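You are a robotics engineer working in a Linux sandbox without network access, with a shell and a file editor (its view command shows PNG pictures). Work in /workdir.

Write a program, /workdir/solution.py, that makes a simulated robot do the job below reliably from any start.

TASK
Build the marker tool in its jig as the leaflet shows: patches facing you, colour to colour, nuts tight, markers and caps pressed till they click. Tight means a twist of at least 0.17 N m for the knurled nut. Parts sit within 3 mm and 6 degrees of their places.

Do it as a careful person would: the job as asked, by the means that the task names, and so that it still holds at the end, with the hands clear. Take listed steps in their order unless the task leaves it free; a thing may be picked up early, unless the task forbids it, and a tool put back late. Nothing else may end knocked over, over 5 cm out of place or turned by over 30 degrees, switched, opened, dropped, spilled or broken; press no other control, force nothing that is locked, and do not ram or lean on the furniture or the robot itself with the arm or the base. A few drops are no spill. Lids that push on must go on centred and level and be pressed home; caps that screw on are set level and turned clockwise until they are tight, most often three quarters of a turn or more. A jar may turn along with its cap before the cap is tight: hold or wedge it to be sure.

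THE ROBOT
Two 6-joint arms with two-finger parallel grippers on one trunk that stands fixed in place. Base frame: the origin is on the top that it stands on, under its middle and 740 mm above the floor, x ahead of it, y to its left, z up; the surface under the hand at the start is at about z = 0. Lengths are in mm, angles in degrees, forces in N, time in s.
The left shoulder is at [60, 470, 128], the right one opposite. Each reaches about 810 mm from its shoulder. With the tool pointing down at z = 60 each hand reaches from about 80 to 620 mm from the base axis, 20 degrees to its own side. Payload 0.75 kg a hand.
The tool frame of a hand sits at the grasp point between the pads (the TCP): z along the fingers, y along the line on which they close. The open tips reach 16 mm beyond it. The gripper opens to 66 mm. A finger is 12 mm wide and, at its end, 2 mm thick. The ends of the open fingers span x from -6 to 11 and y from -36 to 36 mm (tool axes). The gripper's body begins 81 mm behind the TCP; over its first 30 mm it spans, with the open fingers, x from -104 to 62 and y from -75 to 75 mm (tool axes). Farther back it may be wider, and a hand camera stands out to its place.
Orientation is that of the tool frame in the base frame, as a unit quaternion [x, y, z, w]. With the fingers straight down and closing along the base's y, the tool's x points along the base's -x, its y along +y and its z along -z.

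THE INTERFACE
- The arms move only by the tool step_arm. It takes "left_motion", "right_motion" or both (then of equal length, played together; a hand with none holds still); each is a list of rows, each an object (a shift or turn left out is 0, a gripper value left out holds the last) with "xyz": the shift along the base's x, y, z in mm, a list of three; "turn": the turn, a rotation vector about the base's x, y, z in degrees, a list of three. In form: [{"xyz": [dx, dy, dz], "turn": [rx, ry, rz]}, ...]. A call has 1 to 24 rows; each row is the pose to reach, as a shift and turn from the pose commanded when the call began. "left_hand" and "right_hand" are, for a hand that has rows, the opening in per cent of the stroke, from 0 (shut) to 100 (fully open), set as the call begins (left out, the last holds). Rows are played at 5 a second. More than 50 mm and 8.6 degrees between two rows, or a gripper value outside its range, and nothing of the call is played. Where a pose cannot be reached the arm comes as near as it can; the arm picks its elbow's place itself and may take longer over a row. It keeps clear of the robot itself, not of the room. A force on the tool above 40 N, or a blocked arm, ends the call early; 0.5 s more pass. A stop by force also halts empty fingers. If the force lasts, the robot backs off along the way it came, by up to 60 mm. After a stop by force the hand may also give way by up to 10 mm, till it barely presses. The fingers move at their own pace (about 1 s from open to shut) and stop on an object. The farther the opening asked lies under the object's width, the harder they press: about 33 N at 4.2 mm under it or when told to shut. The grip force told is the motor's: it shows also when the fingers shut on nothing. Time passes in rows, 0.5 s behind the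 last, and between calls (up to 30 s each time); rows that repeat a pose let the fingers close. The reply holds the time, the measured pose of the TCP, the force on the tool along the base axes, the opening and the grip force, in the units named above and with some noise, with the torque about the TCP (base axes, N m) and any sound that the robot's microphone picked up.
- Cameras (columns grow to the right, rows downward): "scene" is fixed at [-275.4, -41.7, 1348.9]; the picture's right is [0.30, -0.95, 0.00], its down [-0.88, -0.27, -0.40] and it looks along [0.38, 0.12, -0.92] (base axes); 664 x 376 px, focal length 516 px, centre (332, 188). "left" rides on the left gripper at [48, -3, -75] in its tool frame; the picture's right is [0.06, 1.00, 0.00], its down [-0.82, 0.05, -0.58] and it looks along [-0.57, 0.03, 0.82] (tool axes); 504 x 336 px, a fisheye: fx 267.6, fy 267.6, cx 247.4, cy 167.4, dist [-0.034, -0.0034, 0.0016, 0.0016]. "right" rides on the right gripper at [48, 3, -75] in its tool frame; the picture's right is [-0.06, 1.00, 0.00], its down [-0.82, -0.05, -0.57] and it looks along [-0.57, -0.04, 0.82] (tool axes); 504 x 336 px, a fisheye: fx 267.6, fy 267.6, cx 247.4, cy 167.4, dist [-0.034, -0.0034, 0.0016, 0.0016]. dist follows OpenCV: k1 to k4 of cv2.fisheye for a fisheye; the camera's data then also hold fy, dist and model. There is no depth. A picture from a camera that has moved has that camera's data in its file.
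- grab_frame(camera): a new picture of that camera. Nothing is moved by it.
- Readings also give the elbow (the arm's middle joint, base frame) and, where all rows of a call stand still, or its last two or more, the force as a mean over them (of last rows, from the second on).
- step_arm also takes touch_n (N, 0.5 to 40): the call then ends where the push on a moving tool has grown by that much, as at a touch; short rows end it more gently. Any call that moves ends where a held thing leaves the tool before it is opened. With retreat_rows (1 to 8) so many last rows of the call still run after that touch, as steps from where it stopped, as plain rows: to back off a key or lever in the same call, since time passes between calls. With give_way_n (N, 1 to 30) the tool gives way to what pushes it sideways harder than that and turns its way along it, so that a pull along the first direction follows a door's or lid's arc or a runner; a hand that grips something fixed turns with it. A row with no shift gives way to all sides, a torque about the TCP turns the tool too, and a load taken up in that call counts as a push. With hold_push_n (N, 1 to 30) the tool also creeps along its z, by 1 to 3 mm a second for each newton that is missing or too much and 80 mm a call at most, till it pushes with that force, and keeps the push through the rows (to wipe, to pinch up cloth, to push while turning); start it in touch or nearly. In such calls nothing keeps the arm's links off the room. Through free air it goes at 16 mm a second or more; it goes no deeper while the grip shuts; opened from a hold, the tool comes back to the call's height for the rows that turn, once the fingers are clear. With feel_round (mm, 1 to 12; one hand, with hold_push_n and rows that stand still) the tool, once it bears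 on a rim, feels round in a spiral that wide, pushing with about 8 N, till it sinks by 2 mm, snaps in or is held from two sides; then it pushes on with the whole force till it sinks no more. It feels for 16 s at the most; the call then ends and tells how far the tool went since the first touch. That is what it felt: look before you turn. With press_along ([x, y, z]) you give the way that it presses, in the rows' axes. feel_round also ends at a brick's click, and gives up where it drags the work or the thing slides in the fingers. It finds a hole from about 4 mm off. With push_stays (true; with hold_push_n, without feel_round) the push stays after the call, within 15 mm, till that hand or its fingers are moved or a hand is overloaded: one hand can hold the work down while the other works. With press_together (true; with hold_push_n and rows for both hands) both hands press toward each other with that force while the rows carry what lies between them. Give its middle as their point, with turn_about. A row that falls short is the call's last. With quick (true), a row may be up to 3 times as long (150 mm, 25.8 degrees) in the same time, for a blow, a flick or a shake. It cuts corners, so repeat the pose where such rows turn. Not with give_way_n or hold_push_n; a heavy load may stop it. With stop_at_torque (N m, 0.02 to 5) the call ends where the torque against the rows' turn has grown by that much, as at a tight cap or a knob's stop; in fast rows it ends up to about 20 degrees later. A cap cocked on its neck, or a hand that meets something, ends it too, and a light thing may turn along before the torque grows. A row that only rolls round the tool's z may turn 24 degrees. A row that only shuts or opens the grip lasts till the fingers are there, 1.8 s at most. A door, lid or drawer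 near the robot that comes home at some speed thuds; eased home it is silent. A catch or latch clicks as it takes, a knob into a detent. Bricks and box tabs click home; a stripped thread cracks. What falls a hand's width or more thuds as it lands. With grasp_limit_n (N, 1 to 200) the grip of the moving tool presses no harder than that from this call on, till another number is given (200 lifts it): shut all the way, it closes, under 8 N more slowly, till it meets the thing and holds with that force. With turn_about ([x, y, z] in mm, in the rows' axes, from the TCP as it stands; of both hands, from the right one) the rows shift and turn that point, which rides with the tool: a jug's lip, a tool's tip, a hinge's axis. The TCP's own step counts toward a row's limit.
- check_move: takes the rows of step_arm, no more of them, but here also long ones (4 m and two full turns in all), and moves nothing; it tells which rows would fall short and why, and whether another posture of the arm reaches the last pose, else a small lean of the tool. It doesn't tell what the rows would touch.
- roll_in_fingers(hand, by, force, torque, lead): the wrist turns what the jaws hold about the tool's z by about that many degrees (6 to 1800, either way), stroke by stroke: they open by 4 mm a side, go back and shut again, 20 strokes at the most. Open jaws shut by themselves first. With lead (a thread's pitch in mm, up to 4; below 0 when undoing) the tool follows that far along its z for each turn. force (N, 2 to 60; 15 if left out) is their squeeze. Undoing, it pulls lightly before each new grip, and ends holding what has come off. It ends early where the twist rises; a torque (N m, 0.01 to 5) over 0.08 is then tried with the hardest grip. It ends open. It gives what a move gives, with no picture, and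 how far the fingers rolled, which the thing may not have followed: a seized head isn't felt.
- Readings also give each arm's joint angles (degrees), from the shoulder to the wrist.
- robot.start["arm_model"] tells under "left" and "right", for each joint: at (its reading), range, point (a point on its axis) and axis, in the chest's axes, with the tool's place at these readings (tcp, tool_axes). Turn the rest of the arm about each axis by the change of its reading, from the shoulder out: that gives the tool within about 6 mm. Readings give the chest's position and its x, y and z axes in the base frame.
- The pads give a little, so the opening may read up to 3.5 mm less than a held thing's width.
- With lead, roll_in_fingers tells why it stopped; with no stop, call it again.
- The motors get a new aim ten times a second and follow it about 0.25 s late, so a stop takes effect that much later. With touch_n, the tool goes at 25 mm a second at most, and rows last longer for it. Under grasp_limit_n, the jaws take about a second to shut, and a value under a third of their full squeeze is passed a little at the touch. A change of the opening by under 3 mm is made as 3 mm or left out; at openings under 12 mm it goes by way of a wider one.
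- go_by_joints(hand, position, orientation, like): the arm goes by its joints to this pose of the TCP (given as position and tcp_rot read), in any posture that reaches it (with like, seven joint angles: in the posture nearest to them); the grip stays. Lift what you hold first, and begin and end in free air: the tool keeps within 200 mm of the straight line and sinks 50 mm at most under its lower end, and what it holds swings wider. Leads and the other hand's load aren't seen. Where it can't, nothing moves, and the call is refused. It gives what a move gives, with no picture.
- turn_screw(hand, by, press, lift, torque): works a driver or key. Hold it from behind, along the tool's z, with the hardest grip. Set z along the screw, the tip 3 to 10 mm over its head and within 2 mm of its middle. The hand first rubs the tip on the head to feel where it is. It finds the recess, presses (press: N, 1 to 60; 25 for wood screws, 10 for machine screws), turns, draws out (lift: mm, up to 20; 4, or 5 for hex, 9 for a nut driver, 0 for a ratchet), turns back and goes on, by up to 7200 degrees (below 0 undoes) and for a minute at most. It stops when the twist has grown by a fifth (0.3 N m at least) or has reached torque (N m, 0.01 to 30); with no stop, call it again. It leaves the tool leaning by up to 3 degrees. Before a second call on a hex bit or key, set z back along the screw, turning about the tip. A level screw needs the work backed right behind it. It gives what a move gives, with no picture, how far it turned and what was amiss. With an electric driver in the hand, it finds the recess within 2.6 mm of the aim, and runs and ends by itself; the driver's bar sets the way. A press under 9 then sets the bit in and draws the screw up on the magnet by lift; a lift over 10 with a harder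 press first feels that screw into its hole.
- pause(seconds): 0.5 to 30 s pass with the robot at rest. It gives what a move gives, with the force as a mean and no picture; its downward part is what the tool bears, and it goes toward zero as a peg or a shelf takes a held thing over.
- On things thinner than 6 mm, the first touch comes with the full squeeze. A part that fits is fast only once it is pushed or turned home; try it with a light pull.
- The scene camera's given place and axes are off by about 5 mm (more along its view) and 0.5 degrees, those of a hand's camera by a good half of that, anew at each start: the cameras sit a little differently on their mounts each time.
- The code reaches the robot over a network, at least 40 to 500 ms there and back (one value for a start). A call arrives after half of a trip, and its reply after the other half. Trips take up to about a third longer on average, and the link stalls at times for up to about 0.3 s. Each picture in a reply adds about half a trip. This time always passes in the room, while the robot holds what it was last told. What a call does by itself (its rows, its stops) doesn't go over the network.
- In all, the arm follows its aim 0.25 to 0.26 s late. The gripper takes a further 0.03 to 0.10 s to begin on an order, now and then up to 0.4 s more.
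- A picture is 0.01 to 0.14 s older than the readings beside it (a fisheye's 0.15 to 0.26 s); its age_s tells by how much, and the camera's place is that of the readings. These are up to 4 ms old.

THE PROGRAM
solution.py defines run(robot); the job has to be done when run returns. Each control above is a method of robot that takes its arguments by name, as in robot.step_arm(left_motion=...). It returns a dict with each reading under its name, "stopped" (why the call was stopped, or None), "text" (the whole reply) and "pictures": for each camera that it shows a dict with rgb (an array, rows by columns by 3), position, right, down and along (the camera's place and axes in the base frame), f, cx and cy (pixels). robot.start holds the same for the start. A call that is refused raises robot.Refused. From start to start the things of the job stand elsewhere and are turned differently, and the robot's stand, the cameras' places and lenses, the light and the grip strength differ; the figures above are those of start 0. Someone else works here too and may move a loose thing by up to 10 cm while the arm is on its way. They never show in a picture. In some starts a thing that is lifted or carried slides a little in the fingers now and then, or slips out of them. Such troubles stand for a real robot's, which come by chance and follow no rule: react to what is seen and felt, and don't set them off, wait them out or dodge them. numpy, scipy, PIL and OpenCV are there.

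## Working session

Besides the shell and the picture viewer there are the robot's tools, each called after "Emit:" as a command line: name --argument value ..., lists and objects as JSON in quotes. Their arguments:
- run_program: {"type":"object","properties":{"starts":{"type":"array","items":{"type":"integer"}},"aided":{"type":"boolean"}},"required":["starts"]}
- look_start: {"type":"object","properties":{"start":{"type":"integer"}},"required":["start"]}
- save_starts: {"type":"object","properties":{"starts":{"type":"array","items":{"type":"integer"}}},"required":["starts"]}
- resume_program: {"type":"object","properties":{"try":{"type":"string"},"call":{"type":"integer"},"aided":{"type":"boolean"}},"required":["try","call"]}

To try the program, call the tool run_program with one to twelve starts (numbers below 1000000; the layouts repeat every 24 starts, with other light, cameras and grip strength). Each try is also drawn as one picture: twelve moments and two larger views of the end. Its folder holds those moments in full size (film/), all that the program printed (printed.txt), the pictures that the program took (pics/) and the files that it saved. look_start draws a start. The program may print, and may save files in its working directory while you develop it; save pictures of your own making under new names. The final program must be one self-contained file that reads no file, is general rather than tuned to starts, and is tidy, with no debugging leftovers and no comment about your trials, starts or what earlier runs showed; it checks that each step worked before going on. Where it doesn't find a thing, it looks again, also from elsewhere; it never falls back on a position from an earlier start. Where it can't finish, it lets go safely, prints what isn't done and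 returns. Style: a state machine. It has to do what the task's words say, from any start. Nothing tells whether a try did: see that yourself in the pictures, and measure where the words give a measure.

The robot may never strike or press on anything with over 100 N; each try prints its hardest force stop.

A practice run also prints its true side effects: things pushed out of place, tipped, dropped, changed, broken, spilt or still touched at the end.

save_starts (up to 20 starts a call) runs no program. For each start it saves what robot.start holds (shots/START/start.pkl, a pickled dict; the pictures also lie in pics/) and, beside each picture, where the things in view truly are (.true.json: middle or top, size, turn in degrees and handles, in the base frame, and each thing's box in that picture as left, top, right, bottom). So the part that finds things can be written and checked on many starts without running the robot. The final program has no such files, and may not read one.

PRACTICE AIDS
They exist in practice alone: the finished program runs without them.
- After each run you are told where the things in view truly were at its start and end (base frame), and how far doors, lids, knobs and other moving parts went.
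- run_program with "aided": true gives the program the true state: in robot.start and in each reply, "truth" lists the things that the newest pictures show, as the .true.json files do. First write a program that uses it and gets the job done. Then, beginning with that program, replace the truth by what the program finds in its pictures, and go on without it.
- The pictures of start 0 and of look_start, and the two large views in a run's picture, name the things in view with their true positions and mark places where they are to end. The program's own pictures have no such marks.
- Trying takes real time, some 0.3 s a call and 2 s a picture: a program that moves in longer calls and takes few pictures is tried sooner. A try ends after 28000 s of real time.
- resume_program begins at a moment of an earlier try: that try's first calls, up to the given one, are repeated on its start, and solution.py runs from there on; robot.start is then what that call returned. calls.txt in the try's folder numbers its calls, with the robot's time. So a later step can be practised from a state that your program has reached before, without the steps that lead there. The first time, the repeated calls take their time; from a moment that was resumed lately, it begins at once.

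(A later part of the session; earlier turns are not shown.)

```bash
cd /workdir; cat src/k_cell.py src/l_hands.py | grep -v '# DEV$'
```

```text
# ------------------------------------------------------------------ the cell

PARK = {"left": (300, 470, 260), "right": (300, -470, 260)}
# Place of the tool, heading of the camera, lean and its heading.
SURVEY = {
    "left": [((190, 270, 200), -15, -20, -5), ((180, 140, 210), 0, -25, -20), ((190, 260, 210), 25, 20, -155),
             ((350, 110, 180), 70, 25, -110), ((420, 470, 210), 155, -25, 170), ((340, 420, 210), 25, -25, 30),
             ((260, 440, 220), 15, -20, 0), ((410, 460, 190), 25, 30, -145), ((220, 430, 180), -45, 0, 0),
             ((170, 80, 210), 125, 30, -35), ((390, 280, 210), 165, 20, -20), ((410, 490, 250), -170, 30, 20)],
    "right": [((390, -110, 230), -65, 20, 100), ((390, -40, 200), -35, 25, 130), ((160, 30, 200), 5, 20, 160),
              ((170, -110, 220), 95, -20, 90), ((310, -100, 190), 95, -20, 85), ((320, -180, 190), 100, 5, -55),
              ((350, -170, 200), 160, 20, -35), ((410, -100, 230), -180, 30, -25)],
}


class Cell:
    """The two arms in their room, and what they have found there."""

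    def __init__(self, robot):
        self.robot, self.room = robot, Room()
        self.left, self.right = self.arms = [Arm(self, side) for side in ("left", "right")]
        self.surveys = self.combings = self.clicks = 0
        self.views = []
        self.jig, self.loaded = None, False

    def call(self, name, **arguments):
        reply = getattr(self.robot, name)(**arguments)
        self.clicks += any(word in str(reply.get("heard")) for word in ("snap", "click"))
        if "left_position" in reply:
            for arm in self.arms:
                arm.take(reply)
                if arm.load is not None:
                    arm.load.T = arm.T @ arm.hold
        return reply

    def picture(self, arm):
        return View(arm, self.call("grab_frame", camera=arm.side)["pictures"][arm.side])

    def travel(self, arm, q, rest=2, width=None):
        """Goes to joint readings through free air, after the other arm has made room."""
        for other in self.arms:
            if other is not arm and q is not None:
                self.park(other)
        self.go(arm, q, rest, width)

    def park(self, arm):
        if norm(arm.T[:3, 3] - PARK[arm.side]) > 40:
            self.go(arm, reachable(arm, pose(PARK[arm.side], tool_turn(0))), 0)

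    def go(self, arm, q, rest, width=None):
        """The fingers narrow before the way, and widen after it."""
        if width is not None and width < arm.width - 2:
            arm.grip(width, 4)
        way = None if q is None else self.room.way(arm, q, arm.width)
        if way is None:
            raise Trouble(f"the {arm.side} arm has no free way")
        arm.follow(way, rest=rest)
        if width is not None and width > arm.width + 2:
            arm.grip(width, 4)

    def can_go(self, arm, q):
        return q is not None and self.room.way(arm, q, 66, False) is not None

    def look_from(self, arm, q):
        self.travel(arm, q, width=66 if arm.load is None else None)
        return self.picture(arm)

    def arm_for(self, point):
        return self.left if point[1] > -30 else self.right

    def look_at(self, point, looks, far=150.0, skip=(), slant=5):
        """Views of a point along about the given headings."""
        arm, views = self.arm_for(point), []
        for look in looks:
            q = viewpoint(self.room, arm, point, look, far, skip, slant)
            if self.can_go(arm, q):
                views.append(self.look_from(arm, q))
        return views

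    def look_over(self):
        """Views of the whole bench with both hands, from other places each time."""
        views, aside = [], min(self.surveys, 1) * 35 * heading(140 * self.surveys)
        self.surveys += 1
        for arm in self.arms:
            for point, *turns in SURVEY[arm.side]:
                for lift in (0, 50):
                    q = reachable(arm, pose(point + aside + lift * EZ, tool_turn(*turns)))
                    if self.can_go(arm, q) and self.room.clearance(arm, q, 66) > 5:
                        views.append(self.look_from(arm, q))
                        break
        return views

    def comb(self):
        """Closer views of the whole bench, from other sides each time."""
        self.combings += 1
        views = []
        for row, y in enumerate(range(540, -240, -130)):
            for column, x in enumerate((150, 310, 470)[::1 - 2 * (row % 2)]):
                point = np.array([x, y, 0.0])
                swing = wrap(100 * (row + column) + 70 * self.combings, 240)
                look = azimuth(point - self.arm_for(point).shoulder) + swing
                views += self.look_at(point, [look], 240, self.room.things)
        return views

    def add(self, kind, T, colour=None, shape=None):
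        self.room.things.append(Thing(kind, shape or SHAPES[kind], T, colour))
        return self.room.things[-1]

    def survey(self):
        """Looks over the bench with both hands, calibrates the arms and finds the large things."""
        room = self.room
        guess = self.add("leaflet", pose((455, 200, 0), about(1, 30)), shape=Shape([(0, 10, -260, 260, 0, 330)]))
        try:
            self.views = self.look_over()
        finally:
            room.things.remove(guess)
        points = calibrate(self.arms, self.views)
        for arm in self.arms:
            balance_colours(arm, self.views)
        jig, share = find_big("jig", Chart(self.views, (80, 420, 0, 400)), [], yaws=range(78, 103, 3))
        if share < 0.4:
            raise Trouble("the jig was not found")
        for arm in self.arms:
            arm.fix[14] -= jig[2, 3]
        for view in self.views:
            view.set_pose(shifted(view.T, -jig[2, 3] * EZ))
        self.jig = self.add("jig", flat_pose(*jig[:2, 3], 0, yaw_of(jig) - 180))
        bench = self.jig.T @ flat_pose(0, 0, 0, 90)
        room.wall = place(bench, (0, 436, 0))[1]
        self.add("other kit", bench, shape=Shape([(-60, 215, -900, -405, 0, 80), (250, 420, -900, -535, 0, 260)]))
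        room.things.append(find_leaflet(bench, points - jig[2, 3] * EZ, self.views, room.standing()))
        chart = Chart(self.views, step=2.5)
        for kind in ("marker rack", "plate rack"):
            T, share = find_big(kind, chart, room.standing(), yaws=range(-150, -30, 4))
            if share > 0.35:
                self.add(kind, T)

    def drift(self, views):
        """The small motion from the surveyed jig to the one in some views: what the arm's calibration leaves there."""
        jig, shape = self.jig, SHAPES["loaded jig" if self.loaded else "jig"]
        others = [t for t in self.room.standing(jig) if not (self.loaded and t.kind == "housing")]
        fits = [fit_edges(shape, jig.T @ pose(along * EX), views, (1.5, 1.5, 1, 0.1, 0.1, 0.2), others)
                for along in (0, -2.5, 2.5, -5, 5)]
        T, share = max(fits, key=lambda fit: fit[1] - 0.004 * norm(fit[0][:3, 3] - jig.T[:3, 3]) ** 2)
        return T @ inverse(jig.T) if share > 0.4 else pose()

    @property
    def holes(self):
        return [t.T @ pose((x, 0, 8.5)) for t in self.room.things if t.kind == "marker rack" for x in (-52, 0, 52)]

    def fill_rack(self, markers):
        """Takes markers that did not show to stand in the rack's other holes, till a closer look tells."""
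        free = [T for T in self.holes if all(m.T is None or norm(m.T - T) > 5 for m in markers)]
        for marker, T in zip([m for m in markers if m.T is None], free):
            marker.T = T

    def detect(self, lost, views, bounds=BENCH, blanks=()):
        """Looks for lost parts in the views, the plainest kinds first. Blanks are places known to be empty."""
        room, fine, coarse = self.room, Chart(views, bounds, 2.0), Chart(views, bounds, 3.0)
        of = lambda *kinds: [part for part in lost if part.kind in kinds and part.T is None]
        for part in lost:
            part.T = None
        for part in of("housing", "plate"):
            T, share = (find_housing if part.kind == "housing" else find_plate)(fine, room.standing())
            part.T = T if share > 0.4 else None
        for part in of("marker"):
            shown = [colour_shown(part, T, views, room.standing()) for T in self.holes]
            part.T = self.holes[np.argmax(shown)] if max(shown, default=0) > 0.3 else None
        if of("nut"):
            for part, (found, likeness) in zip(of("nut"), find_nuts(fine, room.standing())):
                part.T = found.T if likeness > 0.5 else None
        coloured = [(colour, "plunger", "cap", "marker") for colour in COLOURS]
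        for colour, *sought in coloured + [(None, "spring"), (None, "nut")]:
            wanted = [part for part in of(*sought) if part.colour == colour]
            kinds = sorted({part.kind for part in wanted})
            readings = find_blobs(coarse, kinds, colour, room.standing(), 5 if colour else 10) if wanted else []
            for found, contrast in readings:
                part = next((part for part in wanted if part.kind == found.kind and part.T is None), None)
                if part is not None and contrast > 0.4 and all(norm(found.middle - p) > 15 for p in blanks):
                    part.T = found.T


# ------------------------------------------------------------------ handling

STROKE, SLACK = 160.0, 8.0
# Twists in N m as they are read; the wrist's own friction takes about 0.06 of them.
SEATED, TIGHT, AMPLE = 0.16, 0.24, 0.28


class Lost(Trouble):
    """A part is not where it was thought to be."""


class Caught(Trouble):
    """A part has met the rim of its place."""


class Hand:
    """One arm taking one part and bringing it somewhere, by a plan."""

    def __init__(self, cell, part, plan):
        self.cell, self.room, self.part, self.plan, self.arm = cell, cell.room, part, plan, plan.arm
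        self.goal, self.taken, self.lifted, self.origin = plan.target, None, None, None
        self.setbacks = 0
        self.friction = 0.0  # the upward force that is read while the hand sinks freely
        self.least_sure, self.seen = 0.25, []

    @property
    def holding(self):
        return self.arm.opening == 0 and -5 < self.arm.width - self.plan.grasp.width < 2.5

    @property
    def part_pose(self):
        return self.arm.T @ self.arm.hold

    @property
    def height(self):
        return self.part_pose[2, 3] - self.goal[2, 3]

    @property
    def turned(self):
        """How far the part has turned in the fingers since it was lifted."""
        return angle_between(self.lifted[:3, 2], self.arm.hold[:3, 2])

    @property
    def tip(self):
        """The point of the part that enters first, in the tool's frame."""
        return place(self.arm.hold, 65 * EZ * (self.part.kind == "housing"))

    def tool_at(self, above):
        """The tool's pose with the part at a height above its goal."""
        return shifted(self.goal, above * EZ) @ inverse(self.arm.hold)

    def pick(self):
        arm, part, plan = self.arm, self.part, self.plan
        spin = inverse(part.T) @ plan.source
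        tool = lambda: part.T @ spin @ inverse(plan.grasp.hold)
        self.cell.travel(arm, reachable(arm, backed(tool(), HOVER)), width=plan.opening)
        views = []
        for distance in (20, 0):
            views.append(self.cell.picture(arm))
            T, sure = refit(part, views, self.room.standing(part))
            if sure < 0.4:
                raise Lost(f"the {part} is not where it was")
            part.T = T
            if is_reversed(part, views, self.room.standing(part)):
                part.T = end_for_end(part)
                raise Trouble(f"the {part} lies the other way round")
            arm.move(backed(tool(), distance), 14, rest=2)
        arm.settle(tool(), side=0.9, height=0.9, tries=4)
        arm.grip(0, 5, grasp_limit_n=200)
        hold = inverse(arm.T) @ part.T @ spin
        if not self.holding:
            raise Lost(f"the {part} is not between the fingers")
        self.taken = self.lifted = shifted(hold, -place(hold, self.plan.grasp.point)[1] * EY)
        arm.load, arm.hold, self.origin = part, self.taken, arm.T

    def lift(self):
        self.arm.move(shifted(self.arm.T, GRIPS[self.part.kind][3] * EZ), 12, rest=2)
        self.look()
        self.lifted = self.arm.hold

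    def resume(self):
        """Takes a part that was gripped in its place as fitted, however it is turned about its axis."""
        R = self.part_pose[:3, :3]
        self.goal = pose(self.goal[:3, 3], turn_onto(R[:, 2], self.goal[:3, 2]) @ R)

    def look(self):
        """Takes a picture, and from it how the part sits in the fingers."""
        view = self.cell.picture(self.arm)
        if not self.holding:
            raise Lost(f"the {self.part} has left the fingers")
        hold, sure = held_spring(view, self.taken) if self.part.kind == "spring" else self.steady_hold(view)
        if sure > self.least_sure:
            self.arm.hold = hold
            if self.part.kind == "spring":  # it shows far better against some grounds than others
                self.least_sure = max(self.least_sure, 0.8 * sure)
        return view

    def steady_hold(self, view):
        """The part's pose in the hand by the views since it last slid, and how sure that is."""
        part, hold, point = self.part, self.arm.hold, self.plan.grasp.point
        fresh, share = held_part(view, part, hold, point)
        _, unmoved = fit_edges(part.shape, view.tool @ hold, [view], [0.01] * 6, reaches=(1,))
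        if not self.seen or share > unmoved + 0.3 and norm(place(fresh @ inverse(hold), self.tip) - self.tip) > 1.5:
            self.seen = []
            if share > self.least_sure and norm(twist_between(self.taken, fresh)) > 3.5:
                self.taken = fresh
        self.seen = self.seen[:1] + self.seen[1:][-1:] + [view]
        return held_part(steady_view(self.seen), part, self.taken, point)

    def carry(self, goal, rise):
        self.goal = goal
        self.cell.travel(self.arm, reachable(self.arm, self.tool_at(rise), SLACK))

    def align(self, stations, anchor, offset):
        """Brings the part near to where it enters, measuring it against the anchor at some shifts from its goal.

        The offset is counted along the line of sight and across it. Too little of the jig shows behind a marker.
        """
        arm, planned, views = self.arm, self.plan.target, []
        self.friction = 2.0
        for station in stations:
            arm.move(shifted(self.tool_at(0), station), 14, rest=2)
            self.friction = min(max(self.friction, arm.force[2]), 6.0)
            arm.settle(shifted(self.tool_at(0), station), self.tip, 1.5 if station is stations[-1] else 2.5, 2.0, 3)
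            views.append(self.look())
            if anchor.kind == "marker":
                T = tip_pose(anchor, views, self.room.standing(anchor))
            else:
                T = anchor_pose(anchor, self.cell.drift(views) @ anchor.T, views, self.room.standing(anchor))
            aside = about(2, azimuth(planned[:3, 3] - views[-1].eye))[:, :2] @ offset
            self.goal = shifted(planned, place(T @ inverse(anchor.T), planned[:3, 3]) - planned[:3, 3] + aside)

    def enter(self, entry, depth):
        """Swings the part through its entry by the shoulder alone, which keeps it best to its line."""
        arm = self.arm
        q = arm.solve(self.tool_at(entry), arm.q)
        if q is None:
            raise Trouble(f"the place of the {self.part} is out of reach")
        poised = arm.tool(q + arm.swing(self.tip, 3))
        arm.settle(poised, self.tip, 0.45, 1.2, 9, 1.5 if self.part.kind in ROUND else 0.35)
        if self.height > entry + 7:  # far off its line, so soon it is tried from another side
            self.room.shunned.append(self.plan.target @ inverse(self.plan.grasp.hold))
            self.setbacks += 2
            raise Caught(f"the {self.part} is held up above its place")
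        arm.follow([arm.q + arm.swing(self.tip, entry - depth - self.height)], 3, free=False)

    def sink(self, above, speed=4.0):
        """Lowers the part toward a height above its goal. Returns the height that it gets to."""
        self.arm.move(self.tool_at(above), speed, free=False)
        if not self.holding:
            raise Lost(f"the {self.part} has left the fingers")
        return self.height

    def insert(self, entry, end):
        """Takes the part from just above its entry down to a height above its goal, if nothing is in its way."""
        self.enter(entry, 7)
        caught = self.height > entry - 4 or self.sink(entry - 12, 3) > entry - 9
        if caught or self.arm.force[2] > self.friction + 4.5 or self.sink(end) > end + 4:
            raise Caught(f"the {self.part} does not go in")

    def spin(self, above, first, last):
        """Turns the part clockwise about its own axis, from one angle to another, at a height above its goal."""
        turns = np.linspace(first, last, math.ceil(abs(last - first) / 7) + 1)
        poses = [twisted(self.tool_at(above), -a * np.eye(6)[5], self.goal[:3, 3]) for a in turns]
        path = [reachable(self.arm, T, SLACK) for T in poses]
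        self.arm.follow([q for q in path if q is not None], free=False)

    def start_thread(self, inward):
        """Sets a nut on its stud and gives it a first turn. A nudge or two then tell whether the stud holds it."""
        arm, deeper = self.arm, min(1.5 * self.setbacks, 3)
        self.enter(8, 4 + deeper)
        forth, back = min(arm.q[5] + STROKE, 150), arm.q[5] - STROKE
        self.spin(4.5 - deeper, 0, forth)
        before, gone = arm.T, 0.0
        for reach in (4.5, 8.0):
            arm.move(shifted(before, reach * inward + 0.5 * EZ), 3, rest=2, free=False)
            was, gone = gone, -arm.miss(before) @ inward
            if gone - was < 1.55:
                arm.move(shifted(before, max(was - 1.5, 0) * inward), 3, free=False)
                return
        self.spin(7.5, forth, back)  # so that a thread that has taken after all does not lift the housing
        raise Caught("the nut does not go onto its stud")

    def press(self):
        """Presses the part straight down, harder and harder, till it clicks. Returns whether it did."""
        arm, before = self.arm, self.cell.clicks
        self.sink(-1, 3)
        touch = arm.aim_q
        for force in (10, 16, 22, 27, 32):
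            if self.cell.clicks > before or arm.force[2] > 32:
                break
            aims = arm.subdivide([touch + arm.bend(-force * EZ, self.part_pose[:3, 3])], 3)
            stopped = arm.play(aims + aims[-1:] * 2)["stopped"]
            if stopped:
                raise Trouble(f"pressing the {self.part} was stopped: {stopped}")
        arm.play(arm.subdivide([touch], 6))
        return self.cell.clicks > before

    def roll(self, q6, step, **options):
        """Turns the last joint alone, by a step a row."""
        first = self.arm.aim_q
        angles = np.linspace(first[5], q6, math.ceil(abs(q6 - first[5]) / step) + 2)[1:]
        reply = self.arm.play([np.r_[first[:5], angle] for angle in (*angles, q6)], **options)
        return reply

    def let_go_nut(self):
        """Opens the fingers round a nut on its stud. Returns how far above its seat it is seen."""
        arm, nut = self.arm, self.part
        arm.grip(34, 3)
        view = self.cell.picture(arm)
        T, _ = fit_edges(nut.shape, nut.T, [view], (0.7, 0.7, 2, 1, 1, 1), reaches=(6, 4, 3, 2, 1.5, 1))
        nut.T = shifted(self.goal, np.clip(T[2, 3] - self.goal[2, 3], 0, 6) * EZ)
        return nut.T[2, 3] - self.goal[2, 3]

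    def regrip_nut(self, q6, along, force):
        """Turns the wrist back round the nut, and takes it some way along the pads from the wrist's axis."""
        arm, middle = self.arm, self.part.T[:3, 3] + self.plan.grasp.hold[2, 3] * EZ
        arm.settle(pose(middle, arm.T[:3, :3]), side=3, height=3, tries=3)
        self.roll(q6, 22)
        arm.settle(pose(middle, arm.T[:3, :3]) @ pose(-along * EX), side=1, height=1.2, tries=3)
        arm.grip(0, 3, grasp_limit_n=force)
        if not self.holding:
            raise Lost("the nut is not on its stud")

    def screw(self):
        """Spins a nut down its stud, near its seat in short slow strokes, and tightens it."""
        self.arm.load, borne = None, 0.0
        for _ in range(20):
            if borne < SEATED:
                stroke, pace, along = (STROKE, 20, 0) if self.let_go_nut() > 2.8 else (84, 8, 0.8)
                self.regrip_nut(stroke, along, 15)
            if borne > SEATED or self.roll(-stroke, pace, stop_at_torque=0.15)["stopped"]:
                borne = self.tighten()
            if borne > TIGHT:
                return
        raise Trouble("the nut does not get tight")

    def tighten(self):
        """Turns the nut slowly with a firm grip, past a rib of its knurl at most. Returns the twist that it bore."""
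        arm, twists, borne = self.arm, [0.0, 0.0], 0.0
        self.let_go_nut()
        self.regrip_nut(60, PAD_MIDDLE, 200)
        for _ in range(17):
            if self.roll(arm.aim_q[5] - 3, 3)["stopped"] or arm.width < self.plan.grasp.width - 2.9:
                break
            twists.append(arm.torque[2])
            borne = max(borne, np.mean(twists[-3:]))
            if borne > AMPLE or borne > TIGHT and twists[-1] < SEATED:
                break
        self.roll(arm.q[5], 3)
        return borne

    def set_down(self, goal, opening):
        self.carry(goal, 50)
        self.arm.move(self.tool_at(12), 14, rest=2)
        self.look()
        self.arm.settle(self.tool_at(5), side=2, height=1.5, tries=2)
        self.sink(-0.3, 3)
        self.release(opening)

    def put_back(self):
        """Sets the part down with the hand turned as it took it, and no lower."""
        T, rims = self.origin @ self.arm.hold, self.part.shape.rims
        sunk = place(self.plan.source, rims)[:, 2].min() - place(T, rims)[:, 2].min()
        self.set_down(shifted(T, max(sunk, 0) * EZ), self.plan.opening)

    def release(self, opening=None):
        arm = self.arm
        arm.grip(None, 2)
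        arm.load = None
        arm.grip(opening or self.plan.release, 4, grasp_limit_n=200)
        arm.move(backed(arm.T, HOVER), 12, rest=2)

    def withdraw(self, rise):
        """Takes the hand out of a tight place, with the part if it still holds it. Returns whether it does."""
        arm = self.arm
        arm.grip(None, 2)
        if not self.holding:
            arm.load = None
        if arm.load is None and arm.opening == 0 and arm.width > 2:
            arm.grip(arm.width + 10, 4, grasp_limit_n=200)
        T = backed(arm.T, HOVER) if arm.load is None else shifted(arm.T, np.clip(rise - self.height, 0, 70) * EZ)
        if self.room.clearance(arm, arm.q, arm.width) < 15 and arm.line(T) is not None:
            arm.move(T, 10, rest=2)
        return arm.load is not None
```

```bash
cd /workdir; grep -n -B1 -A3 "reply = self.arm.play(\[np.r_\[first" src/l_hands.py
```

```text
213-        angles = np.linspace(first[5], q6, math.ceil(abs(q6 - first[5]) / step) + 2)[1:]
214:        reply = self.arm.play([np.r_[first[:5], angle] for angle in (*angles, q6)], **options)
215-        if options: print("  roll", round(self.arm.q[5]), self.arm.force, self.arm.torque, (reply["stopped"] or "")[:70])  # DEV
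216-        return reply
217-
```

```bash
cd /workdir; sed -i '215,216d' src/l_hands.py && sed -i '214s/reply = /return /' src/l_hands.py && sed -n 208,218p src/l_hands.py; python3 dev/final.py; python3 /tmp/unused.py solution.py; cp solution.py v/final_072.py; rm -rf v/src_072; cp -r src v/src_072; python3 -c "import solution"
```

```text
        return self.cell.clicks > before

    def roll(self, q6, step, **options):
        """Turns the last joint alone, by a step a row."""
        first = self.arm.aim_q
        angles = np.linspace(first[5], q6, math.ceil(abs(q6 - first[5]) / step) + 2)[1:]
        return self.arm.play([np.r_[first[:5], angle] for angle in (*angles, q6)], **options)

    def let_go_nut(self):
        """Opens the fingers round a nut on its stud. Returns how far above its seat it is seen."""
        arm, nut = self.arm, self.part
2657 lines
```

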